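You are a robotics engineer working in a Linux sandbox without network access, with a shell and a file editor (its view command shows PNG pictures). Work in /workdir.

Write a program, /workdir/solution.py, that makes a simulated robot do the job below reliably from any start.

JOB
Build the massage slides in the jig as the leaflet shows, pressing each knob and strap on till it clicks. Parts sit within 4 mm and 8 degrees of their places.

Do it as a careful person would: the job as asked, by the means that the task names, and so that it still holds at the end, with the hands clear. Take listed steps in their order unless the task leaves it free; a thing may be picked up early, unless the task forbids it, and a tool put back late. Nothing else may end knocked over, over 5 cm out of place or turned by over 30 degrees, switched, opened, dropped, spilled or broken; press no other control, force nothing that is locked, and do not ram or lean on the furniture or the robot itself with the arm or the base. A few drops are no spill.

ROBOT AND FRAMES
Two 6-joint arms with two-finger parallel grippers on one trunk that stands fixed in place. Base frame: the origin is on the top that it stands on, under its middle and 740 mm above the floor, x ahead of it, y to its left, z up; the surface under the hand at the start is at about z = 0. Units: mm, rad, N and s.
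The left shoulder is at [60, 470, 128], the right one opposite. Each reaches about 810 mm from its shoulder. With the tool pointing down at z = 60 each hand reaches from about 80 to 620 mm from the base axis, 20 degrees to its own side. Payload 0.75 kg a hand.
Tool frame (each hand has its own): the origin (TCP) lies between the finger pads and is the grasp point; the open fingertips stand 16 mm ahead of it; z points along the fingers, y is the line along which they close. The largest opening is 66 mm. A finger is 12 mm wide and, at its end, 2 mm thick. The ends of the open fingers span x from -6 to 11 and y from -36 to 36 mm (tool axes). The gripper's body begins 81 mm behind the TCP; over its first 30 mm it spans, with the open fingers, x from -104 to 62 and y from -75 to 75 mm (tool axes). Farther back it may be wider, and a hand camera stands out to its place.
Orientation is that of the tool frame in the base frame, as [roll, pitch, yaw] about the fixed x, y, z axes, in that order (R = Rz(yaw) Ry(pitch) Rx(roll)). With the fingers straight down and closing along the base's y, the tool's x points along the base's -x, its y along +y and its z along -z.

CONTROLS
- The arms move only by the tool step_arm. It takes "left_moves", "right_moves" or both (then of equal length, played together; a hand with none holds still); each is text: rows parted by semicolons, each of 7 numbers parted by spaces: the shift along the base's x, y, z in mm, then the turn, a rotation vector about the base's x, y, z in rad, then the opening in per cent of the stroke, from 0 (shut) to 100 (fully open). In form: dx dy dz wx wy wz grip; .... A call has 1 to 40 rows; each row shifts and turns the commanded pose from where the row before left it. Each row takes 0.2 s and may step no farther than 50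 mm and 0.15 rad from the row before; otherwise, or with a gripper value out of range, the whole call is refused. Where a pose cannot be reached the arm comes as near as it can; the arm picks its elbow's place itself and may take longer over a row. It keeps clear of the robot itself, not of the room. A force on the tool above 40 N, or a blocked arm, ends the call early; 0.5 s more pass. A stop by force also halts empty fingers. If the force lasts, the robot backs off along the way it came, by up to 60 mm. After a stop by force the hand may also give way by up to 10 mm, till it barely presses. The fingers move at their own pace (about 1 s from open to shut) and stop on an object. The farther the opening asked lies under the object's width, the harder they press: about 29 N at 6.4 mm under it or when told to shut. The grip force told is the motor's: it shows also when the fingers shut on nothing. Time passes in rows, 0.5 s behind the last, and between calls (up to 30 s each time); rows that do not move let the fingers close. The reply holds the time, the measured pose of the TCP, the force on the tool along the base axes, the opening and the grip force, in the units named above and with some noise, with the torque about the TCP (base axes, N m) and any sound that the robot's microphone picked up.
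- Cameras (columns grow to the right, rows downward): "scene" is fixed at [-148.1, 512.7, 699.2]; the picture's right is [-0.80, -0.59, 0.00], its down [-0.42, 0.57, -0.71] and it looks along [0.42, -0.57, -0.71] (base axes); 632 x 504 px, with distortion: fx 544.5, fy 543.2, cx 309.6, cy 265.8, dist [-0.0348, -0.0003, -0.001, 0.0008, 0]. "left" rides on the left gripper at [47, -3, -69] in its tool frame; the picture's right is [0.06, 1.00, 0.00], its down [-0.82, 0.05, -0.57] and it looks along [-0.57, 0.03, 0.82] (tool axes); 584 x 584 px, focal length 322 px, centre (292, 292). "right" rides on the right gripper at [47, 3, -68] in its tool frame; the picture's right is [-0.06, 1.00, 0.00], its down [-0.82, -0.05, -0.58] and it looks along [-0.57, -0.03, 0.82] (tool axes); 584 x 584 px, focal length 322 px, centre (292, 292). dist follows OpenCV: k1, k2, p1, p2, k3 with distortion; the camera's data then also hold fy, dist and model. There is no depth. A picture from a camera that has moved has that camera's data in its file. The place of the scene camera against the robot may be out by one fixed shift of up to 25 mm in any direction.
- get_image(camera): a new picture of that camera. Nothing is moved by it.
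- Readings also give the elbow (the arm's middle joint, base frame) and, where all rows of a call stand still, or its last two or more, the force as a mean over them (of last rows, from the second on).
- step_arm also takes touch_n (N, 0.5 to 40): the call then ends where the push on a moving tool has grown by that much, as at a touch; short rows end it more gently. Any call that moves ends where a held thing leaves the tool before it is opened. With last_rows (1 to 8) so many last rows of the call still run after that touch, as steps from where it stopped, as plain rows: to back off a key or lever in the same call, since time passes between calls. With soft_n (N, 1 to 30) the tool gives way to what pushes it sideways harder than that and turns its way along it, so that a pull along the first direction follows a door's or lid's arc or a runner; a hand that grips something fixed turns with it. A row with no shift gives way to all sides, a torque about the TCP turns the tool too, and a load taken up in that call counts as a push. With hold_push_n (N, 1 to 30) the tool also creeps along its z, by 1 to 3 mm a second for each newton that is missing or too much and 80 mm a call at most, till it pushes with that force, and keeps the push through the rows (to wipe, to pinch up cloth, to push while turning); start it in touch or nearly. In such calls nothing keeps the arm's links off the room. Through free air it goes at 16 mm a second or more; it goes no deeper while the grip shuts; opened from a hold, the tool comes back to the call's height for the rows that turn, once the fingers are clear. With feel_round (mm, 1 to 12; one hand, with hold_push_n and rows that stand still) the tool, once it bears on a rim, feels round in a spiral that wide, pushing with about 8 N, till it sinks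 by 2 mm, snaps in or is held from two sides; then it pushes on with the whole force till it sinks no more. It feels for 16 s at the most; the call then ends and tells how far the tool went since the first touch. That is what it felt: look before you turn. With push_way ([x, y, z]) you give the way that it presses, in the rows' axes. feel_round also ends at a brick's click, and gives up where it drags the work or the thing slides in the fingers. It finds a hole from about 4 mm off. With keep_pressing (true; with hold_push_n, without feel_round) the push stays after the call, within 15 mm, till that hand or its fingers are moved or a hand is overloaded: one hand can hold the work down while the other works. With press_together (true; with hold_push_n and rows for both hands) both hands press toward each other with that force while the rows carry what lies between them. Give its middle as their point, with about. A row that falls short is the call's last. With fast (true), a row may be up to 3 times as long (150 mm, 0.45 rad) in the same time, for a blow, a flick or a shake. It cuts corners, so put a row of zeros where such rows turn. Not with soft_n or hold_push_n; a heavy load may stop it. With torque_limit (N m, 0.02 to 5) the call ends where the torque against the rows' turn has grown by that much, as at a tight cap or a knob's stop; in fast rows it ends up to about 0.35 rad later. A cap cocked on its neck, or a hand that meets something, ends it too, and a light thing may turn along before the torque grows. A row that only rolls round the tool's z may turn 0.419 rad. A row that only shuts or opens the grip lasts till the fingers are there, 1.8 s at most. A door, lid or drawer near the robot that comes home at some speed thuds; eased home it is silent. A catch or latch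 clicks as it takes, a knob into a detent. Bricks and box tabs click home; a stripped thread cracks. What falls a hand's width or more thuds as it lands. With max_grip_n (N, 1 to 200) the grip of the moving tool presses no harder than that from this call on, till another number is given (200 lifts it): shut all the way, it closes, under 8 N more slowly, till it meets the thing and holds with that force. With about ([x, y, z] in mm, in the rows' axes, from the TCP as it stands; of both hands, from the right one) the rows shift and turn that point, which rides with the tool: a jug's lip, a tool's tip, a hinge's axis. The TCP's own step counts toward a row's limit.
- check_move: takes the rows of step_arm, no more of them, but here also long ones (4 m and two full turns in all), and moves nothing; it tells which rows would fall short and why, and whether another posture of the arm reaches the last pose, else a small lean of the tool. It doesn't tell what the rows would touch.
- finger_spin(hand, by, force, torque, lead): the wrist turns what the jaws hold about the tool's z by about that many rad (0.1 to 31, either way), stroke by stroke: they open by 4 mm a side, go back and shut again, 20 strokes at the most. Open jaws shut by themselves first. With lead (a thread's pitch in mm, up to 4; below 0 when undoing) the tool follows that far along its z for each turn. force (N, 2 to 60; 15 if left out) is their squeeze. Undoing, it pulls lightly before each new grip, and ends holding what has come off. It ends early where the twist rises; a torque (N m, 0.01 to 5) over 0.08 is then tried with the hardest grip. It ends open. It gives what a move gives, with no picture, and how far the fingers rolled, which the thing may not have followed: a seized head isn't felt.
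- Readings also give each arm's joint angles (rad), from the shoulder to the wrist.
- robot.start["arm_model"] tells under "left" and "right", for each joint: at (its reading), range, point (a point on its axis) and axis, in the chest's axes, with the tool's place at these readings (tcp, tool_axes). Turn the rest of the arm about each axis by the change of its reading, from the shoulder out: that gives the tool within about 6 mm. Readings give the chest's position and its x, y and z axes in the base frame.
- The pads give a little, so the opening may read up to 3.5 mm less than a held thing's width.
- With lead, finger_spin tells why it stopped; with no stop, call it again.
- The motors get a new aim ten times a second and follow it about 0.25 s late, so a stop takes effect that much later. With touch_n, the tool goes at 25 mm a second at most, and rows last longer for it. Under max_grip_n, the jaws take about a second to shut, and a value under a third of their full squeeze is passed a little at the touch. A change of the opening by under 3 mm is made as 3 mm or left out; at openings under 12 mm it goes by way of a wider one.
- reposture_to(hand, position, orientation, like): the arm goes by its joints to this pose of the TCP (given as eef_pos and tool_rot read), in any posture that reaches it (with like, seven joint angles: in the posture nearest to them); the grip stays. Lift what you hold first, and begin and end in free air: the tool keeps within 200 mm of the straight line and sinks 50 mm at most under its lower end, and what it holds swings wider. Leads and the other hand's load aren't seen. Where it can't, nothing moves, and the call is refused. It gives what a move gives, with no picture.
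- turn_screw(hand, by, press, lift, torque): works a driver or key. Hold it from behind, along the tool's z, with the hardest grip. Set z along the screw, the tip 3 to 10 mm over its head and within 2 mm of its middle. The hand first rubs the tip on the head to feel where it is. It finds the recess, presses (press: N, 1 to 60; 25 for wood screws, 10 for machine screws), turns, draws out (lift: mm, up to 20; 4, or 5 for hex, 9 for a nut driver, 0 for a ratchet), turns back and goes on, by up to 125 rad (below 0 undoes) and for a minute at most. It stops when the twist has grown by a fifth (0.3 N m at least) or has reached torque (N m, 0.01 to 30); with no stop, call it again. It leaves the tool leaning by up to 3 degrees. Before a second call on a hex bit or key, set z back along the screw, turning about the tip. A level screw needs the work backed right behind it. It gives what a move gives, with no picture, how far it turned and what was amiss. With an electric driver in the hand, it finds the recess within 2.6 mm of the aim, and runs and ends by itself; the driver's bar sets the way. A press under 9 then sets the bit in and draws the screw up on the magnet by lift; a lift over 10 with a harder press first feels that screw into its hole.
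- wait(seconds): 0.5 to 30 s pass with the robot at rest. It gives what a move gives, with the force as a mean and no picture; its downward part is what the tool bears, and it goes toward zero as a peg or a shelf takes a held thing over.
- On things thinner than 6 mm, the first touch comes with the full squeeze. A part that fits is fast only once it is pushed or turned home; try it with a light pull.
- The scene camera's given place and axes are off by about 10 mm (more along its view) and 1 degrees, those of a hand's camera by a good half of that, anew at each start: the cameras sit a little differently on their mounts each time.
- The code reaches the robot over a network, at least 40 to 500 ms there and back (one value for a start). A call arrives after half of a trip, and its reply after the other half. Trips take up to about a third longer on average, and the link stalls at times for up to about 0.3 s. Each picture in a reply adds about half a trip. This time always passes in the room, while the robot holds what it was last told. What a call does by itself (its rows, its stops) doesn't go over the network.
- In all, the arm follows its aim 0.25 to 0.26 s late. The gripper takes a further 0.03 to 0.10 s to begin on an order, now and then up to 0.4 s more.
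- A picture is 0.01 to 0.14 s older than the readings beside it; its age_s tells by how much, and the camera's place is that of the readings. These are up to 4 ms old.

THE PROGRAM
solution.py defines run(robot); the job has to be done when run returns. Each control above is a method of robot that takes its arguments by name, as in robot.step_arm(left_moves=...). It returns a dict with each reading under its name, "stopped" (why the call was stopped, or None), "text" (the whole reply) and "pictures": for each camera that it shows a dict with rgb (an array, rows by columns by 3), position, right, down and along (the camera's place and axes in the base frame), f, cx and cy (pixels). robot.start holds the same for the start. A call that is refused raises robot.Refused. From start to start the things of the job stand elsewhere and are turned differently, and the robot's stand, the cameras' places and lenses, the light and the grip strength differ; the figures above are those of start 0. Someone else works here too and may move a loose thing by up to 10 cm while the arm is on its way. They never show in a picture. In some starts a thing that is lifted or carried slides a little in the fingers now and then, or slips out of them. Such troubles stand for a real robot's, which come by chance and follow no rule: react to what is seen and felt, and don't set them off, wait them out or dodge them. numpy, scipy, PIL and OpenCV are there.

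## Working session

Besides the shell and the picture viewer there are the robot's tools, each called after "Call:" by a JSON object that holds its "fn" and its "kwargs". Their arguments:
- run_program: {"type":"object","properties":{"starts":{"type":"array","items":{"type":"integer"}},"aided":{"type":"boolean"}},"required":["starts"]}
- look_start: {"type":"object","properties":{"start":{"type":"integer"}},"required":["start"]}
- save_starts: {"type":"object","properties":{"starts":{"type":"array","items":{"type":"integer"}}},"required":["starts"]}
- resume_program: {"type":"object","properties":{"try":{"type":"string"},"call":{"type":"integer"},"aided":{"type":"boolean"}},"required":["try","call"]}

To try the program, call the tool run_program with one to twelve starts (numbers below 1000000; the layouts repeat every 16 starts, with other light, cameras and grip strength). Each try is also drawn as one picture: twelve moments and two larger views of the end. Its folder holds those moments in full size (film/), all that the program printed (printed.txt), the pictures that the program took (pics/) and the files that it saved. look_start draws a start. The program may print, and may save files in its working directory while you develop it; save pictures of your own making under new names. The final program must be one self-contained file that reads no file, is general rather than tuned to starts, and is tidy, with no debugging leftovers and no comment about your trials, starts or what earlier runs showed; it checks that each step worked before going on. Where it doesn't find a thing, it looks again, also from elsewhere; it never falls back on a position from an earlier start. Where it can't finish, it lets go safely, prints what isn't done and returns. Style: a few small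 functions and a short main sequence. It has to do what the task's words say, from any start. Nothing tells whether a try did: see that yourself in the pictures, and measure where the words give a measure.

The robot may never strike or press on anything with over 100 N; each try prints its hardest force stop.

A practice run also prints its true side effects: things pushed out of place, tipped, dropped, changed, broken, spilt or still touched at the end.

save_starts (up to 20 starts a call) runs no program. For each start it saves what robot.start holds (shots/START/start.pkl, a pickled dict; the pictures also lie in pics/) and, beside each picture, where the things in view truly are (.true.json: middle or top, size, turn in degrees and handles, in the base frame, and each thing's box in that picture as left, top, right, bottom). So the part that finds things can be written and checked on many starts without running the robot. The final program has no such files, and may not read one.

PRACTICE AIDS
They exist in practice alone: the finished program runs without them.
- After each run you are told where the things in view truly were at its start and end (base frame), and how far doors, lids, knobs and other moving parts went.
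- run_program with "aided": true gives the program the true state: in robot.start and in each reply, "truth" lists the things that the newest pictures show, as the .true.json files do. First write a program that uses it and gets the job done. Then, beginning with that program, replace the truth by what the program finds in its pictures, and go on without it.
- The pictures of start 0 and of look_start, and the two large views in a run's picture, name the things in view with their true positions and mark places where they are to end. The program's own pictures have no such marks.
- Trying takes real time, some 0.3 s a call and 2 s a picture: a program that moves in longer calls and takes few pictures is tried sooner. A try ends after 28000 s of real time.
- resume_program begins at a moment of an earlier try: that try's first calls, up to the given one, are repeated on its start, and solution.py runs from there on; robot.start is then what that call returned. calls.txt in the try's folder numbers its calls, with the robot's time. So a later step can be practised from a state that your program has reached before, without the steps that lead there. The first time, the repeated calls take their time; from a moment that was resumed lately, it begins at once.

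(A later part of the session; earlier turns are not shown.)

```bash
cd /workdir; cat src/kin.py src/vis.py
```

```text
from collections import namedtuple
from copy import copy
from itertools import product

import cv2
import numpy as np
from scipy import ndimage, optimize
from scipy.spatial.transform import Rotation

# ---------------------------------------------------------------- geometry (all of it also takes stacks of poses)

X, Y, Z = range(3)


def rot(axis, angle):
    R = np.zeros(np.shape(angle) + (3, 3))
    i, j = (axis + 1) % 3, (axis + 2) % 3
    R[..., axis, axis] = 1
    R[..., i, i] = R[..., j, j] = np.cos(angle)
    R[..., j, i], R[..., i, j] = np.sin(angle), -np.sin(angle)
    return R


def turn(vec):
    return Rotation.from_rotvec(vec).as_matrix()


def turn_of(R):
    return Rotation.from_matrix(R).as_rotvec()


def frame(p=(0, 0, 0), R=np.eye(3)):
    T = np.zeros(np.broadcast_shapes(np.shape(p)[:-1], np.shape(R)[:-2]) + (4, 4))
    T[..., :3, :3], T[..., :3, 3], T[..., 3, 3] = R, p, 1
    return T


def inv(T):
    return np.linalg.inv(T)


def apply(T, pts):
    return np.asarray(pts, float) @ np.swapaxes(T[..., :3, :3], -1, -2) + (T[:3, 3] if T.ndim == 2 else T[..., None, :3, 3])


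def nudge(x):
    return frame(x[..., :3], turn(x[..., 3:]))


def gap(A, B):
    """The shift and turn that lead from pose A to pose B, in A's axes."""
    D = inv(A) @ B
    return np.concatenate([D[..., :3, 3], turn_of(D[..., :3, :3])], -1)


def raised(T, height):
    return frame((0, 0, height)) @ T


def yaw_of(T):
    return np.arctan2(T[..., 1, 0], T[..., 0, 0])


def norm(v):
    return np.linalg.norm(v, axis=-1)


def tool_down(yaw, lean=0.0):
    """Fingers down; the camera looks toward `yaw`; a positive lean swings it toward the vertical."""
    return rot(Z, yaw) @ rot(Y, lean) @ np.diag([-1.0, 1.0, -1.0])


# ---------------------------------------------------------------- arm kinematics

UPPER_ARM, FOREARM, HAND = 305.9, 300.0, 199.7
SHOULDER = {'left': np.array([60.0, 470.0, 128.0]), 'right': np.array([60.0, -470.0, 128.0])}
WRIST_TO_TOOL = np.array([[0, 0, 1.0], [0, 1.0, 0], [-1.0, 0, 0]])


def forward(side, q):
    """Tool pose for joints (waist, upper-arm rise, elbow bend, forearm roll, wrist bend, wrist roll)."""
    upper = rot(Z, q[..., 0]) @ rot(Y, -q[..., 1])
    fore = upper @ rot(Y, q[..., 2])
    hand = fore @ rot(X, q[..., 3]) @ rot(Y, q[..., 4]) @ rot(X, q[..., 5])
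    return frame(SHOULDER[side] + UPPER_ARM * upper[..., 0] + FOREARM * fore[..., 0] + HAND * hand[..., 0],
                 hand @ WRIST_TO_TOOL)


def inverse(side, T):
    """Joints for a tool pose, with the elbow up; for a pose that is too far, those of the straight arm."""
    hand = T[..., :3, :3] @ WRIST_TO_TOOL.T
    d = T[..., :3, 3] - HAND * hand[..., 0] - SHOULDER[side]
    c = np.clip((norm(d) ** 2 - UPPER_ARM ** 2 - FOREARM ** 2) / (2 * UPPER_ARM * FOREARM), -1, 1)
    waist, bend = np.arctan2(d[..., 1], d[..., 0]), np.arccos(c)
    rise = np.arctan2(d[..., 2], norm(d[..., :2])) + np.arctan2(FOREARM * np.sin(bend), UPPER_ARM + FOREARM * c)
    W = rot(Y, rise - bend) @ rot(Z, -waist) @ hand
    return np.stack([waist, rise, bend, np.arctan2(W[..., 1, 0], -W[..., 2, 0]),
                     np.arccos(np.clip(W[..., 0, 0], -1, 1)), np.arctan2(W[..., 0, 1], W[..., 0, 2])], -1)


# ---------------------------------------------------------------- pictures and model fitting

BRIGHT, DARK, WARM = (1 / 3, 1 / 3, 1 / 3), (-1 / 3, -1 / 3, -1 / 3), (1, 0, -1)
ANY_CHANGE = np.eye(3) - 0.2
TONES = {       # conditions on a pixel's shares of red, green and blue and on its brightness
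    'tan': lambda r, g, b, v: [(r - b - 0.27) / 0.1, (g - 0.75) / 0.08, (r - g - 0.05) / 0.05],
    'dark': lambda r, g, b, v: [(85 - v) / 20, (0.35 - abs(r - b)) / 0.1],
    'red': lambda r, g, b, v: [(r - g - 0.6) / 0.2, (0.25 - g + b) / 0.1],
    'green': lambda r, g, b, v: [(g - r - 0.3) / 0.15],
    'white': lambda r, g, b, v: [(0.03 - b + r) / 0.04, (0.2 - r + b) / 0.05, (v - 120) / 25],
    'tray': lambda r, g, b, v: [(b - r - 0.06) / 0.04, (0.4 - b + r) / 0.1, (v - 75) / 15, (175 - v) / 15]}
Fit = namedtuple('Fit', 'pose share count weight shot')


class Shot:
    """A hand camera's picture, balanced so that the table looks grey, with the camera's pose in the base frame."""

    def __init__(self, pic, arm, q):
        self.arm, self.q, self.opening, self.raw = arm, q, arm.opening, pic['rgb']
        self.f, self.centre = pic['f'], np.array([pic['cx'], pic['cy']]) - 0.5
        self.develop()

    def develop(self):
        """Apply what is known by now about the arm and its camera."""
        self.tool = self.arm.true_pose(self.q)
        self.pose = self.tool @ self.arm.mount
        self.free = np.ones(self.raw.shape[:2], np.uint8)
        for s in (-1, 1):
            corners = self.pixels(self.tool, finger_points(self.opening, s)).astype(np.int32)
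            cv2.fillConvexPoly(self.free, cv2.convexHull(corners), 0)
        self.free = cv2.erode(self.free, np.ones((7, 7), np.uint8), borderValue=0)
        self.rgb = self.raw / np.float32(self.arm.white)
        self.rgb *= 185 / np.percentile(self.rgb[self.free > 0][::7].mean(1), 80)

    def without(self, shapes):
        """The same picture with some (solid, pose) left out."""
        other = copy(self)
        hidden = sum((solid.mask(self, T) for solid, T in shapes), np.zeros_like(self.free))
        other.free = self.free * (cv2.dilate(hidden, np.ones((7, 7), np.uint8)) == 0)
        return other

    def tone(self, name):
        """How far each pixel is of that tone, from -1 to 1; 0 where the fingers are in the way."""
        rgb = cv2.GaussianBlur(self.rgb, (0, 0), 1.0)
        v = rgb.mean(2)
        return (np.clip(np.min(TONES[name](*np.moveaxis(rgb, 2, 0) / (v + 8), v), 0), -1, 1) * self.free).astype(np.float32)

    def pixels(self, T, pts):
        """Pixels of points given in the frame T."""
        p = apply(inv(self.pose) @ T, pts)
        return np.clip(p[..., :2] / np.maximum(p[..., 2:], 1.0) * self.f + self.centre, -3e3, 3e3)

    def at(self, image, uv, border=cv2.BORDER_REPLICATE):
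        uv = uv.astype(np.float32)
        return cv2.remap(image, uv[..., 0], uv[..., 1], cv2.INTER_LINEAR, borderMode=border)

    def sees(self, uv):
        u, v = np.moveaxis(np.rint(uv).astype(int).clip(0, np.array(self.free.shape[::-1]) - 1), -1, 0)
        return self.free[v, u] > 0

    def on_plane(self, uv, z):
        ray = self.pose[:3, :3] @ np.r_[(np.asarray(uv) - self.centre) / self.f, 1]
        return self.pose[:3, 3] + ray * (z - self.pose[2, 3]) / min(ray[2], -1e-3)

    def from_above(self, image, z, xs, ys):
        """The image as it would lie on the level z, on a grid of x (rows) and y (columns)."""
        pts = np.stack(np.broadcast_arrays(xs[:, None], ys[None], z), -1)
        return self.at(image, self.pixels(np.eye(4), pts), cv2.BORDER_CONSTANT)


class Solid:
    """A closed surface, given as a grid of points that wraps round in both directions."""

    def __init__(self, grid, spacing=2.5):
        self.grid = g = np.asarray(grid, float)
        self.quads = np.stack([g, np.roll(g, -1, 0), np.roll(g, (-1, -1), (0, 1)), np.roll(g, -1, 1)], 2)
        self.normals = np.cross(self.quads[:, :, 2] - self.quads[:, :, 0], self.quads[:, :, 3] - self.quads[:, :, 1])
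        self.spacing = spacing

    def mask(self, shot, T):
        mask = np.zeros(shot.free.shape, np.uint8)
        for quad in (shot.pixels(T, self.quads[norm(self.normals) > 1e-6]) * 8).astype(np.int32):
            cv2.fillConvexPoly(mask, quad, 1, shift=3)
        return mask

    def contour(self, shot, T):
        """Points and tangents of the outline as seen, running so that the inside is on the first side."""
        eye = (inv(T) @ shot.pose)[:3, 3]
        front = ((eye - self.quads.mean(2)) * self.normals).sum(2) > 1e-9
        a, b = [], []
        for axis in (0, 1):
            edge = front != np.roll(front, 1, axis)
            a.append(self.grid[edge])
            b.append(np.roll(self.grid, -1, 1 - axis)[edge])
        a, b = np.vstack(a), np.vstack(b)
        pts, tangents = along_segments(a, b, self.spacing)
        uv, normal = image_normals(shot, T, pts, tangents)
        mask = self.mask(shot, T)
        first, second = (shot.at(mask, (uv + s * normal)[None])[0] > 0 for s in (-2, 2))
        keep = first != second
        return pts[keep], (tangents * np.where(first, 1, -1)[:, None])[keep]


def along_segments(a, b, spacing):
    count = np.ceil(np.linalg.norm(b - a, axis=1) / spacing - 0.05).astype(int)
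    i = np.repeat(np.arange(len(a)), count)
    t = (np.arange(len(i)) - np.repeat(np.cumsum(count) - count, count) + 0.5) / count[i]
    d = (b - a)[i]
    return a[i] + t[:, None] * d, d / np.linalg.norm(d, axis=1)[:, None]


def along_loop(loop, spacing):
    return along_segments(loop, np.roll(loop, -1, 0), spacing)


def image_normals(shot, T, pts, tangents):
    """Pixels and unit normals; the normals point outward for a loop that runs anticlockwise as seen."""
    uv = shot.pixels(T, pts)
    d = shot.pixels(T, pts + 0.1 * tangents) - uv
    return uv, np.c_[-d[:, 1], d[:, 0]] / (np.linalg.norm(d, axis=1)[:, None] + 1e-9)


def find_marks(shot, T, pts, tangents, weights, is_line, reach):
    """Look across each model point for a dark line, or for an edge where the weighted colour falls outward.

    With a matrix of weights, any change of colour counts as an edge."""
    uv, normal = image_normals(shot, T, pts, tangents)
    seen = shot.sees(uv - 3 * normal) & shot.sees(uv + 3 * normal)
    pts, uv, normal = pts[seen], uv[seen], normal[seen]
    if not len(pts):
        return pts, uv, normal, np.zeros(0, bool)
    step = np.arange(-reach - 4, reach + 4.1, 0.5)
    line = uv[:, None] + step[None, :, None] * normal[:, None]
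    side = (normal[:, ::-1] * [1, -1])[:, None]
    rgb = sum(shot.at(shot.rgb, line + k * side) for k in (-1, 0, 1)) / 3
    level = ndimage.maximum_filter1d(rgb.mean(2), 11, axis=1) + 10
    tone = rgb @ np.float32(weights)
    slope = ndimage.gaussian_filter1d(tone, 2.0, axis=1, order=2 if is_line else 1)
    signal = (norm(slope) if slope.ndim == 3 else slope if is_line else -slope) / level
    if is_line:
        before, after = (np.roll(tone, k, 1) - tone for k in (-6, 6))
        signal *= ndimage.maximum_filter1d(np.minimum(before, after) > 0.35 * np.maximum(before, after), 3, axis=1)
    weak = 0.0015 if is_line else 0.008
    signal = (signal * shot.sees(line))[:, 7:-7]
    i = np.clip((signal * (1 - 0.4 * (step[7:-7] / reach) ** 2)).argmax(1), 1, signal.shape[1] - 2)
    rows = np.arange(len(pts))
    for _ in range(2):
        i = np.clip(i + np.sign(signal[rows, i + 1] - signal[rows, i - 1]).astype(int)
                    * (np.maximum(signal[rows, i + 1], signal[rows, i - 1]) > signal[rows, i]), 1, signal.shape[1] - 2)
    a, b, c = (signal[rows, i + k] for k in (-1, 0, 1))
    shift = step[7:-7][i] + 0.25 * np.clip((a - c) / np.minimum(a - 2 * b + c, -1e-9), -1, 1)
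    return pts, uv + shift[:, None] * normal, normal, (b >= a) & (b >= c) & (b > weak)


def fit(shot, T, marks, leeway, reaches, axes=np.eye(3)):
    """Refine the pose T of a model. `leeway` holds the spread allowed in shift along and turn about `axes`.

    Gives the pose, the share of the visible marks that agree with it, how many do, and how firmly they fix it."""
    start = T
    root = np.kron(np.eye(2), T[:3, :3].T @ axes) / leeway
    stiff = root @ root.T
    for reach in reaches:
        found = [find_marks(shot, T, *m, reach) for m in marks(shot, T) if len(m[0])]
        if sum(f[3].sum() for f in found) < 6:
            return Fit(start, 0.0, 0, None, shot)
        pts, goal, normal, ok = (np.concatenate(x) for x in zip(*found))
        for scale in reach * np.array([0.6, 0.35, 0.2, 0.15]):
            C = inv(shot.pose) @ T
            p = apply(C, pts)
            miss = ((goal - shot.pixels(T, pts)) * normal).sum(1)
            g = np.c_[normal, -(normal * p[:, :2]).sum(1) / p[:, 2]] * shot.f / p[:, 2:] @ C[:3, :3]
            J = np.c_[g, np.cross(pts, g)]
            w = ok / (1 + (miss / (scale + 0.2)) ** 2) ** 2 / (1 + reach / 4) ** 2
            weight = J.T @ (w[:, None] * J) + stiff
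            T = T @ nudge(np.linalg.solve(weight, J.T @ (w * miss) - stiff @ gap(start, T)))
    good = ok & (abs(miss) < np.maximum(1.2, 0.7 * shot.f / p[:, 2]))
    return Fit(T, good.mean(), int(good.sum()), weight, shot)


def search(shots, probes, near, spread, yaws, cell, count=1):
    """Slide and turn a pattern over the table. `probes` holds (tone, points on one level, weight).

    Gives the best few (score, pose); a pattern that is wholly in view and right scores 1."""
    half = int(max(norm(pts[:, :2]).max() for _, pts, _ in probes) / cell) + 1
    steps = cell * np.arange(-half - spread // cell, half + spread // cell + 1)
    tones = {name: [np.dstack([s.tone(name), s.free]) for s in shots] for name in {p[0] for p in probes}}
    views = [sum(s.from_above(tone, pts[0, 2], near[0] + steps, near[1] + steps) for s, tone in zip(shots, tones[name]))
             for name, pts, _ in probes]
    views = [view[..., 0] / np.maximum(view[..., 1], 1) for view in views]
    scores = np.zeros((len(yaws), len(steps) - 2 * half, len(steps) - 2 * half), np.float32)
    for (k, yaw), (view, (_, pts, weight)) in product(enumerate(yaws), zip(views, probes)):
        kernel = np.zeros((2 * half + 1,) * 2, np.float32)
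        np.add.at(kernel, tuple((np.rint(pts @ rot(Z, yaw).T / cell).astype(int) + half).T[:2]), weight / len(pts))
        scores[k] += cv2.matchTemplate(view, kernel, cv2.TM_CCORR)
    scores /= sum(abs(p[2]) for p in probes)
    best, found = scores.max(0), []
    for _ in range(count):
        i, j = np.unravel_index(best.argmax(), best.shape)
        place = (near[0] + steps[half + i], near[1] + steps[half + j], 0)
        found.append((float(best[i, j]), frame(place, rot(Z, yaws[scores[:, i, j].argmax()]))))
        best[np.hypot(*np.ogrid[-i:len(best) - i, -j:len(best) - j]) < half] = -1
    return found
```

```bash
cd /workdir; cat src/models.py src/arm.py
```

```text
# ---------------------------------------------------------------- the parts

MIRROR = {'right': 1, 'left': -1}

# A right sole, seen from above with the toe toward +y; its origin lies in its top face.
SOLE_HEIGHT = 22.0
PEGS = [(0, -94.5, 'red'), (0, -58.5, 'green'), (-4, -24.5, 'white'), (4, 8.5, 'green'),
        (-17, 42.5, 'red'), (17, 42.5, 'green'), (-16, 83.5, 'red'), (18, 79.5, 'white')]
RING_RADIUS = {'red': 13.86, 'green': 11.6, 'white': 9.86}
SLOT_X, SLOT_Y, SLOT_HALF = 36.45, 40.5, (2.47, 20.45)
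SEAM = np.array([
    (0, -118.5), (9.9, -117.9), (19, -113.9), (24.8, -105.9), (28, -96.4), (28.9, -86.5), (28.2, -76.5),
    (27.2, -66.6), (26.5, -56.6), (26.1, -46.6), (27.1, -36.7), (28.3, -26.8), (29.7, -16.9), (32, -7.2),
    (34.9, 2.4), (37.9, 11.9), (41, 21.4), (42.6, 31.3), (42.9, 41.2), (43.1, 51.2), (42.6, 61.2), (41.4, 71.1),
    (39.4, 80.9), (36.3, 90.4), (31.5, 99.2), (25.2, 106.9), (17.3, 112.9), (8, 116.4), (-1.9, 117.4),
    (-11.9, 116.8), (-21.3, 113.6), (-29.3, 107.7), (-35.3, 99.7), (-39.3, 90.6), (-41.7, 80.9), (-42.9, 71),
    (-43.4, 61), (-43.2, 51), (-42.8, 41), (-42.1, 31.1), (-40.2, 21.3), (-36.9, 11.9), (-33.6, 2.5), (-30.3, -7),
    (-27.9, -16.7), (-26.6, -26.6), (-25.8, -36.5), (-25.1, -46.5), (-25.6, -56.5), (-26.7, -66.4),
    (-27.9, -76.3), (-28.4, -86.3), (-27.7, -96.3), (-24.7, -105.8), (-19, -113.8), (-9.9, -117.8)])


def sole_loop(foot, grow=0.0, z=0.0):
    """The printed seam of a sole, anticlockwise, moved outward by `grow`."""
    p = (SEAM * [MIRROR[foot], 1])[::MIRROR[foot]]
    d = np.roll(p, -1, 0) - np.roll(p, 1, 0)
    p = p + grow * d[:, ::-1] * [1, -1] / np.linalg.norm(d, axis=1)[:, None]
    return np.c_[p, np.full(len(p), z)]


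def box_loop(x, y, half, z=0.0):
    return np.array([(x + a * half[0], y + b * half[1], z) for a, b in ((-1, -1), (1, -1), (1, 1), (-1, 1))])


def circle(x, y, radius, count=28):
    a = np.arange(count) * 2 * np.pi / count
    return (np.c_[x + radius * np.cos(a), y + radius * np.sin(a), 0 * a], np.c_[-np.sin(a), np.cos(a), 0 * a])


def joined(parts):
    return tuple(np.vstack(x) for x in zip(*parts))


def moved(pts, x=0.0, y=0.0, z=0.0):
    return np.asarray(pts, float) + (x, y, z)


# The jig; its origin lies in the middle of the board's top, and its axes are those of the soles in it.
JIG_HEIGHT, JIG_HALF, POCKET_X = 10.0, (124.6, 134.0), 55.4
RIMS = [Solid([moved(sole_loop(foot, grow, z), POCKET_X * MIRROR[foot])
               for grow, z in ((4.2, 0), (4.2, 6.6), (10.2, 6.6), (10.2, 0))], 5) for foot in MIRROR]


def both_pockets(grow, z):
    return np.vstack([moved(sole_loop(foot, grow, z), POCKET_X * MIRROR[foot]) for foot in MIRROR])


JIG_PROBES = [('dark', both_pockets(7.2, 15), 2), ('dark', both_pockets(-8, 10), -1), ('tan', both_pockets(-12, 10), 1),
              ('tan', along_loop(box_loop(0, 0, (140, 150)), 10)[0], -1)]


def far_side(shot, T, pts, tangents):
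    far = np.cross(pts - (inv(T) @ shot.pose)[:3, 3], tangents)[:, 2] > 0
    return pts[far], tangents[far]


def jig_marks(shot, T, rough=False):
    board = far_side(shot, T, *along_loop(box_loop(0, -0.6, JIG_HALF), 8))
    return [(*rim.contour(shot, T), DARK, False) for rim in RIMS] + [(*board, WARM, False)]


# The leaflet stands on its lower edge and leans back; its origin lies under the middle of that edge.
LEAFLET_FACE = frame(R=rot(X, np.radians(60)))
LEAFLET_PROBES = [('tan', apply(LEAFLET_FACE, [(x + dx, up, 0) for x in xs for dx in dxs]), weight)
                  for up, xs, dxs, weight in ((70, (-150, -50, 50, 150), (-25, -10, 10, 25), 1),
                                              (200, (-150, -50, 50, 150), (-25, -10, 10, 25), 1),
                                              (70, (-200, -100, 0, 100, 200, -250, 250), (0,), -0.8),
                                              (200, (-200, -100, 0, 100, 200, -250, 250), (0,), -0.8),
                                              (140, (-150, -50, 50, 150), (-25, 0, 25), -0.4))]


def leaflet_marks(shot, T):
    a = [(x, 14, 0) for x in range(-200, 201, 100)] + [(-200, up, 0) for up in (14, 144, 275)]
    b = [(x, 275, 0) for x in range(-200, 201, 100)] + [(200, up, 0) for up in (14, 144, 275)]
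    return [(*along_segments(apply(LEAFLET_FACE, a), apply(LEAFLET_FACE, b), 8), BRIGHT, True)]


# ---------------------------------------------------------------- the arms

FULL_OPENING = 66.0
JOINT_LOW = np.array([-2.9, 0.25, 0.3, -2.9, 0.3, -2.93])
JOINT_HIGH = np.array([2.9, 3.0, 2.8, 2.9, 2.1, 2.93])
JOINT_STIFFNESS = 1000 * np.array([150.0, 350, 450, 60, 80, 60])


class Trouble(Exception):
    """A step did not work."""


def pose_in(reply, side):
    roll, pitch, yaw = reply[side + '_tool_rot']
    return frame(reply[side + '_eef_pos'], rot(Z, yaw) @ rot(Y, pitch) @ rot(X, roll))


def camera_in(pic):
    u, _, v = np.linalg.svd(np.array([pic['right'], pic['down'], pic['along']]).T)
    return frame(pic['position'], u @ v)


def finger_points(opening, s):
    """Corners of one finger in the tool frame: its tip first, then points along its long edges."""
    p = np.array([(8.1, 0, 16), (-1.7, 0, 16), (8.1, 1.5, 16), (-15.9, 3.9, -24), (14, 15.1, -14),
                  (-24, 6, -47), (19, 5.5, -40), (20, 29, -44), (-24, 60, -47), (17, 45, -30)], float)
    return (p + [0, opening / 2, 0]) * [1, s, 1]


def finger_marks(opening):
    edges = []
    for s in (-1, 1):
        near, far, outer, far_base, outer_base = finger_points(opening, s)[:5]
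        a, b = np.array([far_base, far, outer]), np.array([far, near, outer + 0.6 * (outer_base - outer)])
        edges.append(along_segments(*(b, a)[::s], 1.0))
    return lambda shot, T: [(*joined(edges), DARK, False)]


class Arm:
    """One arm. Poses given to it and taken from it are true ones: the errors of its readings are allowed for."""

    def __init__(self, robot, side):
        self.robot, self.side = robot, side
        self.errors = np.zeros(12)      # six joint offsets, then a shift and turn of the tool
        self.sag = np.zeros(6)          # how far the joints rest from where resting_band expects them
        self.shoulder_way = 0.0         # the direction in which the shoulder last turned
        self.sightings, self.white, self.grip, self.heard = [], np.ones(3), FULL_OPENING, ''
        self.rest_at(robot.start)
        self.mount = self.stated_mount = inv(pose_in(robot.start, side)) @ camera_in(robot.start['pictures'][side])

    def read(self, reply):
        self.q = inverse(self.side, pose_in(reply, self.side))
        self.opening = reply[self.side + '_grip_width']
        self.force = np.array(reply[self.side + '_contact_force'])

    def rest_at(self, reply):
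        """Make the pose that was read the commanded one."""
        self.aim = inverse(self.side, pose_in(reply, self.side))
        self.read(self.robot.reposture_to(hand=self.side, position=reply[self.side + '_eef_pos'],
                                          orientation=reply[self.side + '_tool_rot'],
                                          like=reply[self.side + '_joint angles']))

    def true_pose(self, q, errors=None):
        errors = self.errors if errors is None else errors
        return forward(self.side, q + errors[:6]) @ nudge(errors[6:])

    @property
    def pose(self):
        return self.true_pose(self.q)

    def joints(self, T):
        """Joint readings that put the tool at T."""
        return inverse(self.side, T @ inv(nudge(self.errors[6:]))) - self.errors[:6]

    def slack(self, T):
        """How far the joints stay from their limits at T; below 0 it is out of reach."""
        q = self.joints(T)
        return np.minimum(q - JOINT_LOW, JOINT_HIGH - q).min(-1)

    def resting_band(self, q):
        """Middle and half width of the range in which each joint comes to rest, counted from its aim."""
        lever = (UPPER_ARM * np.cos(q[1]) + FOREARM * np.cos(q[1] - q[2])) / 1000
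        middle = np.array([0, 0.009 - 0.067 * lever, 0.002, 0, 0, 0])
        half = np.array([0.0015, 0.001 + 0.04 * lever, 0.005, 0.0015, 0.003, 0.0015])
        return middle + self.sag, half

    def send(self, aims, hold=1, **options):
        """Command a series of joint aims, by rows that keep within the robot's limits. False if it was stopped."""
        grip = 100 * self.grip / FULL_OPENING
        rows, last = [], self.aim
        for aim in aims:
            a, b = forward(self.side, last), forward(self.side, aim)
            n = int(max(norm(b[:3, 3] - a[:3, 3]) / 30, abs(aim - last).sum() / 0.14, abs(aim - last)[:3].sum() / 0.07)) + 1
            for b in forward(self.side, np.linspace(last, aim, n + 1)[1:]):
                rows.append([*(b[:3, 3] - a[:3, 3]), *turn_of(b[:3, :3] @ a[:3, :3].T), grip])
                a = b
            last = aim
        rows += [[0] * 6 + [grip]] * hold
        self.aim = last
        for i in range(0, len(rows), 40):
            text = '; '.join(' '.join('%.6f' % v for v in row) for row in rows[i:i + 40])
            reply = self.robot.step_arm(**{self.side + '_moves': text}, **options)
            before = self.q; self.read(reply); JOINTS(self, before, aims, len(rows), options)
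            self.heard += reply['text']
            if reply['stopped']:
                self.aim = self.q.copy()
                return False
            if options or 'out of reach' in reply['text']:
                self.rest_at(reply)
                return False
        return True

    def follow(self, path, learn=True):
        """Run through joint positions, aiming past each by what gravity and friction will hold back."""
        aims, last, aim = [], self.q, self.aim
        for q in path:
            middle, half = self.resting_band(q)
            way = np.where(abs(q - last) > 0.0007, np.sign(q - last), 0)
            aim = np.where(way != 0, q - middle + way * half, np.clip(aim, q - middle - half, q - middle + half))
            aims.append(aim)
            last, self.shoulder_way = q, way[1] or self.shoulder_way
        done = self.send(aims)
        if done and learn:
            self.sag += 0.8 * np.where(way != 0, self.q - last, 0).clip(-0.02, 0.02)
        return done

    def steer(self, T, point=(2.5, 0, 16)):
        """Joints for a small move to T. The shoulder has the most friction: rather than turn it back or by very
        little, the tool is tilted slightly about a point of its own."""
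        def tilted(angle):
            about = frame(apply(T, point), rot(Z, q[0]))
            return self.joints(about @ frame(R=rot(Y, angle)) @ inv(about) @ T)

        q = self.joints(T)
        if abs(q[1] - self.q[1]) > 0.015 or (q[1] - self.q[1]) * self.shoulder_way > 0.004:
            return q
        angle = 0.01 * (self.q[1] - q[1]) / (tilted(0.01)[1] - q[1])
        return tilted(angle) if abs(angle) < 0.02 else q

    def line(self, A, B, step=20):
        """Joint positions on the straight way from A to B."""
        shift, swing = B[:3, 3] - A[:3, 3], turn_of(B[:3, :3] @ A[:3, :3].T)
        t = np.linspace(0, 1, int(max(norm(shift) / step, norm(swing) / 0.1)) + 2)[1:, None]
        return self.joints(frame(A[:3, 3] + shift * t, turn(swing * t) @ A[:3, :3]))

    def arc(self, A, B):
        """Joint positions on an even way of the joints from A to B, with the tool kept from dipping."""
        a, b = self.joints(A), self.joints(B)
        q = np.linspace(a, b, int(max(abs(b - a).sum() / 0.13, abs(b - a)[:3].sum() / 0.06)) + 2)[1:]
        T = self.true_pose(q)
        T[:, 2, 3] = np.linspace(A[2, 3], B[2, 3], len(q) + 1)[1:]
        return np.where(self.slack(T)[:, None] > 0, self.joints(T), q)

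    def run(self, path, within):
        """Follow a path through free air and settle at its end."""
        goal = self.true_pose(path[-1])
        if (path[-1] < JOINT_LOW - 0.08).any() or (path[-1] > JOINT_HIGH + 0.08).any():
            raise Trouble('the %s arm cannot reach its goal' % self.side)
        for _ in range(7):
            if not self.follow(path):
                raise Trouble('the %s arm was stopped' % self.side)
            if norm(gap(self.pose, goal)[:3]) <= within:
                return
            path = [self.steer(goal)]

    def move(self, T, within=4.0):
        self.run(self.line(self.pose, T), within)

    def push(self, force):
        """Press down harder by that force, by aiming each joint as far as it will give."""
        lever = (forward(self.side, self.q + 1e-4 * np.eye(6)) - forward(self.side, self.q))[:, 2, 3] / 1e-4
        return self.send([self.aim - force * lever / JOINT_STIFFNESS], hold=2)

    def relax(self):
        """Stop pressing, and stay in place."""
        self.follow([self.q], learn=False)

        self.grip = float(np.clip(opening, 0, FULL_OPENING))
        self.send([], hold=4)

    def look(self):
        pic = self.robot.get_image(camera=self.side)['pictures'][self.side]
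        return Shot(pic, self, inverse(self.side, camera_in(pic) @ inv(self.stated_mount)))

    def learn_camera(self, shots):
        """Find where the camera sits against the open fingers, and what the table's colour looks like to it."""
        pixels = np.vstack([s.raw[:200:4, ::4].reshape(-1, 3) for s in shots]).astype(float)
        level = pixels.mean(1)
        table = (np.ptp(pixels, axis=1) < 0.3 * level) & (level > 0.75 * np.percentile(level, 90))
        self.white = np.median(pixels[table], 0) / 180
        shot = shots[0]
        shot.rgb, shot.free[3:-3, 3:-3] = np.max([s.rgb for s in shots], 0), 1
        found = fit(shot, shot.tool, finger_marks(shot.opening), [10] * 3 + [0.008] * 3, (60, 45, 45, 30, 20, 10, 5, 3, 2))
        if found.share < 0.7:
            raise Trouble('the %s camera does not show its fingers' % self.side)
        self.mount = inv(found.pose) @ shot.pose
        for shot in shots:
            shot.develop()
```

```bash
cd /workdir; cat src/kinds.py src/calib.py src/plan.py
```

```text
# A Rest is a way in which a loose part lies on a level: its pose there, the pattern that it shows, the turns to try.
# A Grip is a tool pose in the part's frame, with the width held, the opening to come with, a cost, the axis along
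# which the part is squashed by it (if any), whether the part can be put in its place by it, and the cosine of the
# largest angle by which the tool may lean in it.
# A Kind tells how many of a part there are, how it looks (solid, marks, rests; the grid to search on, the share of
# marks that must agree, how far a fit may turn it), what room it takes (bounds, balls) and how it is handled
# (symmetries, grips, the heights over its place from which to look, and the one at which it begins to go in).
Rest = namedtuple('Rest', 'pose probes yaws')
Grip = namedtuple('Grip', 'pose width opening cost squashes final steep', defaults=(None, True, 0.5))
Kind = namedtuple('Kind', 'name count tone solid marks rests cell least sway bounds balls symmetries grips hovers entry',
                  defaults=(None,) * 5)


def turns(count, span=2 * np.pi):
    return np.arange(count) * span / count


def fingertips_at(point, R):
    return frame(point, R) @ frame((-2.5, 0, -16))


def outline_marks(solid, weights):
    return lambda shot, T, rough=False: [(*solid.contour(shot, T), weights, False)]


def sole_kind(foot):
    slots = joined([along_loop(box_loop(s * SLOT_X, SLOT_Y, SLOT_HALF), 2.5) for s in (-1, 1)])
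    rings = joined([circle(x * MIRROR[foot], y, RING_RADIUS[colour]) for x, y, colour in PEGS])
    lines = joined([along_loop(sole_loop(foot), 3), rings])
    edge = along_loop(sole_loop(foot, 2.7, -1), 3)

    def marks(shot, T, rough=False):
        if rough:
            return [(*far_side(shot, T, *edge), WARM, False), (*slots, DARK, False)]
        return [(*lines, BRIGHT, True), (*slots, DARK, False)]

    probes = [('tan', sole_loop(foot, -4), 2), ('tan', sole_loop(foot, 14), -2), ('tan', slots[0] * (0.97, 1, 1), -0.5),
              ('tan', rings[0], 0.5)]
    grips = [Grip(fingertips_at((0.5 * MIRROR[foot], -42, -12 + 5 * abs(lean)), tool_down(way * np.pi / 2, lean)),
                  57.5, FULL_OPENING, 6 * abs(lean) + 0.5 * (way < 0), X) for way in (1, -1) for lean in (0, -0.25, -0.5)]
    balls = [(x, y, -10, r) for x, y, r in ((0, -105, 16), (-18, -85, 13), (18, -85, 13), (0, -30, 13), (-33, 25, 13),
                                            (33, 25, 13), (-33, 75, 13), (33, 75, 13), (0, 108, 13))]
    rest = Rest(frame((0, 0, SOLE_HEIGHT)), [(t, moved(p, z=SOLE_HEIGHT), w) for t, p, w in probes], turns(72))
    solid = Solid([sole_loop(foot, 2.8, z) * (width, 1, 1) for width, z in ((0, 0), (1, 0), (1, -SOLE_HEIGHT), (0, -SOLE_HEIGHT))])
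    return Kind(foot + ' sole', 1, 'tan', solid, marks, [rest], 4, 0.7, 0.1, ((-46, -121, -22), (46, 121, 0)), balls,
                frame()[None], grips, (70, 14), 7)


def knob_kind(colour, count, radius, height):
    dome = np.linspace(0, np.pi / 2, 5)
    profile = [(0, 0), (radius - 0.8, 0), (radius, 0.8),
               *zip(radius * np.cos(dome) ** 1.1, height * (0.63 + 0.37 * np.sin(dome) ** 1.1))]
    solid = Solid([moved(circle(0, 0, r, 20)[0], z=z) for r, z in profile], 1.5)
    probes = [(colour, moved(circle(0, 0, 0.5 * radius)[0], z=0.8 * height), 1),
              (colour, moved(circle(0, 0, radius + 8)[0], z=0.5 * height), -1)]
    grips = [Grip(fingertips_at((0, 0, 3.5 + 5 * abs(lean)), tool_down(0, lean)), 2 * radius, 2 * radius + 13,
                  12 * lean ** 2) for lean in (0, -0.2, -0.4, -0.55)]
    return Kind(colour + ' knob', count, colour, solid, outline_marks(solid, ANY_CHANGE), [Rest(frame(), probes, [0])], 2, 0.65, 1e-4,
                ((-radius + 1, -radius + 1, 0), (radius - 1, radius - 1, height)), [(0, 0, height / 2, radius)],
                frame(R=rot(Z, turns(24))), grips, (28, 12), 7)


# A strap as it stands in a sole: its tabs reach down from the origin, which lies in the sole's top face.
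TAB_LENGTH, STRAP_HALF, STRAP_TOP = 13.0, 25.8, 56.0
ARCH = np.array([(37.3, 0), (37.0, 12.9), (36.0, 23.0), (34.1, 31.3), (31.4, 37.8), (28.2, 43.1), (24.4, 47.0),
                 (20.3, 49.9), (15.3, 52.0), (9.1, 53.3), (0, 53.7)])
ARCH = np.vstack([ARCH, ARCH[-2::-1] * (-1, 1)])


def strap_kind():
    d = np.gradient(ARCH, axis=0)
    outward = d[:, ::-1] * (1, -1) / norm(d)[:, None]
    tab = [(36.5, z, 1, 0, thick, wide) for z, thick, wide in ((-13, 0, 0), (-13, 1.6, 19), (-11.5, 1.9, 19.35), (0, 1.9, 19.35))]
    cuts = (tab + [(*p, *n, 2.3, STRAP_HALF) for p, n in zip(ARCH, outward)]
            + [(-x, z, -1, 0, thick, wide) for x, z, _, _, thick, wide in tab[::-1]])
    solid = Solid([[(x + i * thick * nx, j * wide, z + i * thick * nz) for i, j in ((1, 1), (1, -1), (-1, -1), (-1, 1))]
                   for x, z, nx, nz, thick, wide in cuts])

    def wall(grow, y):
        p = np.vstack([ARCH + grow * outward] + [[(s * (36.5 + grow), z)] for s in (-1, 1) for z in (-10, -4, 6)])
        return np.insert(p, 1, y, axis=1)

    def across(x, z, half):
        return np.array([(s * x, y, z) for s in (-1, 1) for y in np.linspace(-half, half, 7)])

    lying = frame((0, 22, STRAP_HALF), rot(X, np.pi / 2))
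    standing = frame((0, 0, TAB_LENGTH))
    mouth = np.array([(x, 0, z) for x in (-15, 0, 15) for z in (-25, -10, 5, 20)])
    shows = [(lying, [(wall(0, y), 1) for y in (-20, 0, 22)] + [(wall(16, y), -0.8) for y in (-26, 26)]
              + [(moved(mouth, y=y), -0.5) for y in (-26, 26)], turns(36)),
             (standing, [(across(x, z, 20), 1) for x, z in ((36, -6), (36, 25), (22, 50), (7, 54))]
              + [(along_loop(box_loop(0, 0, (55, 42), z), 10)[0], -1.5) for z in (-13, 50)], turns(18, np.pi))]
    rests = [Rest(T, [('dark', apply(T, p), w) for p, w in probes], yaws) for T, probes, yaws in shows]

    grips = [Grip(fingertips_at((0, 0, 44 + 5 * abs(lean)), tool_down(0, lean)), 2 * STRAP_HALF, FULL_OPENING,
                  12 * lean ** 2, Y) for lean in (0, -0.2, -0.4)]
    edge_on = rot(X, -np.pi / 2)
    for i, way, lean in product((1, 3, 6, 10, 14, 17, 19), (1, -1), (0, -0.35, -0.7)):
        along = np.arctan2(-d[i, 1] * way, d[i, 0] * way)
        pose = fingertips_at((ARCH[i, 0], 18, ARCH[i, 1]), edge_on @ tool_down(along, lean)) @ frame((0, 0, 7))
        grips.append(Grip(pose, 4.6, 30, 1 + 2 * abs(lean), final=False, steep=0.7))
    for side, (yaw, lean) in product((-1, 1), ((np.pi / 2, -0.9), (np.pi / 2, -0.75), (-np.pi / 2, 0.6), (-np.pi / 2, 0.75))):
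        grips.append(Grip(fingertips_at((37.1 * side, 11, 2), edge_on @ tool_down(yaw, lean)), 4.6, 24, 1, final=False))
    balls = [(x, y, z, 12) for x, z in ((-33, -1), (33, -1), (-23, 40), (23, 40)) for y in (-14, 14)]
    return Kind('strap', 2, 'dark', solid, outline_marks(solid, DARK), rests, 3, 0.87, 0.015,
                ((-40, -26, -TAB_LENGTH), (40, 26, STRAP_TOP)), balls, frame(R=rot(Z, turns(2))), grips, (32, 18), TAB_LENGTH)


def tray_kind(half=(104, 56), floor=4.0):
    probes = [('tray', along_loop(box_loop(0, 0, np.add(half, grow), floor), 6)[0], weight)
              for grow, weight in ((-9, 1), (9, -1))]
    edge = along_loop(box_loop(0, 0, half, 2), 5)
    return Kind('tray', 2, 'tray', slab((-half[0], -half[1], -floor), (*half, 0)),
                lambda shot, T, rough=False: [(*far_side(shot, T, *edge), DARK, False)],
                [Rest(frame((0, 0, floor)), probes, turns(36, np.pi))], 5, 0.5, 0.01, ((-half[0], -half[1], -floor), (*half, 0)))


def slab(low, high):
    middle, half = np.add(low, high) / 2, np.subtract(high, low) / 2
    return Solid([box_loop(*middle[:2], half[:2] * k, z) for k, z in ((0, low[2]), (1, low[2]), (1, high[2]), (0, high[2]))])


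SLOTS = [slab((x - SLOT_HALF[0], SLOT_Y - SLOT_HALF[1], -1), (x + SLOT_HALF[0], SLOT_Y + SLOT_HALF[1], 0))
         for x in (-SLOT_X, SLOT_X)]
ARM_FOOT = Solid([moved(circle(0, 0, r, 8)[0], z=z) for r, z in ((0, 0), (115, 0), (115, 25), (70, 30), (70, 150), (0, 150))])
SOLES = {foot: sole_kind(foot) for foot in MIRROR}
KNOBS = {'red': knob_kind('red', 6, 11.8, 16.3), 'green': knob_kind('green', 6, 9.85, 14.6),
         'white': knob_kind('white', 4, 8.15, 14.1)}
STRAP, TRAY = strap_kind(), tray_kind()
JIG = Kind('jig', 1, 'tan', None, jig_marks, None, 5, 0.6, 0.02, ((-125, -135, -10), (125, 135, 7)))
LEAFLET = Kind('leaflet', 1, 'white', slab((-215, 0, -2), (215, 305, 0)), None, None, 5, 0.7, 0, ((-215, -150, -220), (215, 310, 0)))


def refit(shot, kind, T, shift=8.0):
    """The pose of a resting part that is thought to lie about at T."""
    reach = float(np.clip(shift * shot.f / norm(shot.pose[:3, 3] - T[:3, 3]), 4, 25))
    spin, rise = (0.1, 2 + 60 * kind.sway) if kind.sway > 1e-3 else (kind.sway, 0.2)
    rough = fit(shot, T, lambda s, P: kind.marks(s, P, True), (shift, shift, min(rise, 1.5), 1e-3, 1e-3, spin),
                (reach, reach, reach / 2, 4))
    return fit(shot, rough.pose, kind.marks, (shift, shift, rise, kind.sway, kind.sway, spin), (5, 4, 3, 2))


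def agrees(found, kind):
    return found.share > kind.least and found.count > 25


def spot(shot, kind, near, spread, level=0.0):
    """Fits of the parts of a kind that a picture shows around a place, the best first."""
    found = []
    for rest in kind.rests:
        probes = [(tone, moved(pts, z=level), weight) for tone, pts, weight in rest.probes]
        found += [refit(shot, kind, raised(T, level) @ rest.pose)
                  for score, T in search([shot], probes, near, spread, rest.yaws, kind.cell, kind.count) if score > 0.4]
    return sorted((f for f in found if agrees(f, kind)), key=lambda f: -f.count * f.share)


# ---------------------------------------------------------------- what the readings are out by

ERROR_SPREAD = np.array([0.03] * 6 + [1.0] * 3 + [0.008] * 3)
Sighting = namedtuple('Sighting', 'q seen weight level')


def note(shot, kind, T, level=np.nan):
    """Keep a good fit for the calibration: of the jig, or of a loose flat thing whose height `level` is known."""
    found = fit(shot, T, kind.marks, [15] * 3 + [0.06] * 3, (4, 3, 2))
    if found.share > 0.7 and found.count > 170:
        blur = 4 * inv(found.weight) + np.diag([0.5] * 3 + [0.003] * 3) ** 2
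        shot.arm.sightings.append(Sighting(shot.q, inv(shot.pose) @ found.pose, blur, level))


def calibrate(arms, jig):
    """Set the arms' errors so that all sightings agree. Gives the jig's pose."""
    sets = []
    for arm in arms:
        if arm.sightings:
            q, seen, blur, level = map(np.array, zip(*arm.sightings))
            loose = np.isfinite(level)
            blur[loose] += np.diag([1e6, 1e6, 0, 0, 0, 1e3])
            sets.append((arm, q, arm.mount @ seen, np.linalg.cholesky(inv(blur)), loose, np.where(loose, level, 0)))

    def jig_at(x):
        return frame((x[0], x[1], JIG_HEIGHT), rot(Z, x[2]))

    def misfit(x):
        out = []
        for (arm, q, seen, weight, loose, level), errors in zip(sets, x[3:].reshape(-1, 12)):
            T = arm.true_pose(q, errors) @ seen
            flat = frame(np.c_[T[:, :2, 3], level], rot(Z, yaw_of(T)))
            out += [np.einsum('ni,nij->nj', gap(T, np.where(loose[:, None, None], flat, jig_at(x))), weight).ravel(),
                    errors / ERROR_SPREAD]
        return np.concatenate(out)

    start = np.r_[jig[:2, 3], yaw_of(jig), np.ravel([s[0].errors for s in sets])]
    x = optimize.least_squares(misfit, start, loss='soft_l1', f_scale=2.0, x_scale='jac', max_nfev=25).x
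    for (arm, *_), errors in zip(sets, x[3:].reshape(-1, 12)):
        arm.errors = errors
    LOG('  calibration', len(misfit(x)) // 6, abs(misfit(x)).max(), misfit(x).std())
    return jig_at(x)


# ---------------------------------------------------------------- keeping clear of things

def box(T, low, high):
    return inv(T @ frame(np.add(low, high) / 2)), np.subtract(high, low) / 2


FIXTURES = [box(frame(), (-900, -1500, -100), (1500, 1500, 0)), box(frame(), (-45, -45, 0), (45, 45, 900))] + [
    box(frame(SHOULDER[side] * (1, 1, 0), rot(Z, a)), (-r, -r / 2.4, 0), (r, r / 2.4, height))
    for side in SHOULDER for a in np.radians([0, 45, 90, 135]) for r, height in ((105, 30), (70, 150))]


def hand_balls(opening):
    """The hand as balls: x, y, z in the tool frame, and radius."""
    y = opening / 2
    half = [(3, y + 2, 13, 3), (3, y + 6, 0, 8), (0, y + 12, -20, 14), (0, y + 20, -50, 22), (0, 55, -100, 25),
            (40, 30, -100, 22), (-84, 12, -105, 25)]
    return np.array(half + [(x, -y, z, r) for x, y, z, r in half] +
                    [(50, 0, -80, 14), (-45, 0, -100, 25), (-60, 0, -145, 40), (0, 0, -150, 45), (0, 0, -205, 48)])


def distance(pts, boxes):
    """Signed distance from points to the nearest box."""
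    nearest = np.inf
    for B, half in boxes:
        d = abs(apply(B, pts)) - half
        nearest = np.minimum(nearest, norm(np.maximum(d, 0)) + np.minimum(d.max(-1), 0))
    return nearest


def clearance(T, balls, boxes):
    return (distance(apply(T, balls[:, :3]), boxes) - balls[:, 3]).min(-1)


def route(arm, goal, balls, boxes):
    """The shortest way of the joints to a pose that keeps well clear, rising and drawing in as far as needed."""
    def drawn_back(T):
        inward = (SHOULDER[arm.side] - T[:3, 3]) * (1, 1, 0)
        reach = norm(inward)
        return [frame(inward / reach * min(d, max(0, reach - 260)) + (0, 0, min(up, max(0, 330 - T[2, 3])))) @ T
                for d, up in ((0, 0), (0, 40), (20, 90), (80, 30), (90, 140), (180, 230))]

    def cost(path):
        T = arm.true_pose(path)
        steps = norm(np.diff(T[:, :3, 3], axis=0, prepend=here[None, :3, 3])) + 5
        tight = np.maximum(0, 22 - clearance(T, balls, boxes)) / 5
        return (steps * (1 + tight ** 2 + 3000 * np.maximum(0, -arm.slack(T)))).sum()

    here = arm.pose
    return min((np.vstack([arm.line(here, a), arm.arc(a, b), arm.line(b, goal)])
                for a, b in product(drawn_back(here), drawn_back(goal))), key=cost)


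def viewpoints(arm, point, distances, boxes):
    """The poses that the arm can take from which its camera sees a point well, and how far each leans."""
    yaw, lean, away = np.array(list(product(np.radians(np.arange(-180, 180, 15)), np.radians(np.arange(-50, 21, 10)),
                                            distances))).T
    T = frame(point, tool_down(yaw, lean)) @ frame(-arm.mount[:3, 3] - away[:, None] * (-0.27, 0, 0.96))
    good = (arm.slack(T) > 0.06) & (clearance(T, hand_balls(FULL_OPENING), boxes) > 35)
    return T[good], abs(lean[good])


# ---------------------------------------------------------------- choosing arm, grip and way

BACK = frame((0, 0, -50))
Hop = namedtuple('Hop', 'arm grip local target last')


def grip_costs(arm, kind, poses, boxes):
    """For each pose of a part and each grip: the cost of the best of the grip's symmetric forms, and which that is."""
    T = poses[:, None, None] @ kind.symmetries @ np.array([grip.pose for grip in kind.grips])[:, None]
    q = arm.joints(T)
    slack = np.min([arm.slack(P) for P in (T, T @ BACK, raised(T, 45))], 0)
    cost = np.where(slack > 0, 0.2 * abs(q[..., 5]) + 0.5 * abs(q[..., 3]) + 10 * np.maximum(0, 0.15 - slack), np.inf)
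    for i, grip in enumerate(kind.grips):
        cost[:, i][T[:, i, :, 2, 2] > -grip.steep] = np.inf
        reached = np.isfinite(cost[:, i])
        room = np.min([clearance(P, hand_balls(grip.opening), boxes) for P in (T[:, i][reached], T[:, i][reached] @ BACK)], 0)
        cost[:, i][reached] += np.where(room > -2, grip.cost + np.maximum(0, 2 - room), np.inf)
    return cost.min(2), cost.argmin(2)


def first_hop(arms, kind, start, goal, stops, boxes):
    """The first move on the cheapest way of a part from start to goal, on which it may be set down at `stops`."""
    poses = np.array([start, goal, *stops])
    cost, form = (np.hstack(x) for x in zip(*(grip_costs(arm, kind, poses, boxes) for arm in arms)))
    cost[2:] += np.maximum(0, 70 - clearance(poses[2:], np.array(kind.balls, float), boxes[1:]))[:, None] / 80
    to_go = np.where([grip.final for _ in arms for grip in kind.grips], cost[1], np.inf)
    target = np.ones(len(to_go), int)
    for _ in range(4 if len(stops) else 0):
        by_stop = cost[2:] + (cost[2:] + to_go).min(1, keepdims=True) + 5
        target = np.where(by_stop.min(0) < to_go, by_stop.argmin(0) + 2, target)
        to_go = np.minimum(to_go, by_stop.min(0))
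    best = (cost[0] + to_go).argmin()
    LOG('  plan', kind.name, len(stops), 'cost', cost[0, best], to_go[best], 'grip', divmod(best, len(kind.grips)), 'to', target[best], poses[target[best]][:3, 3], np.degrees(yaw_of(poses[target[best]])))
    if np.isfinite(cost[0, best] + to_go[best]):
        arm, grip = arms[best // len(kind.grips)], kind.grips[best % len(kind.grips)]
        here, there = kind.symmetries[form[[0, target[best]], best]]
        return Hop(arm, grip, here @ grip.pose, poses[target[best]] @ there @ inv(here), target[best] == 1)
```

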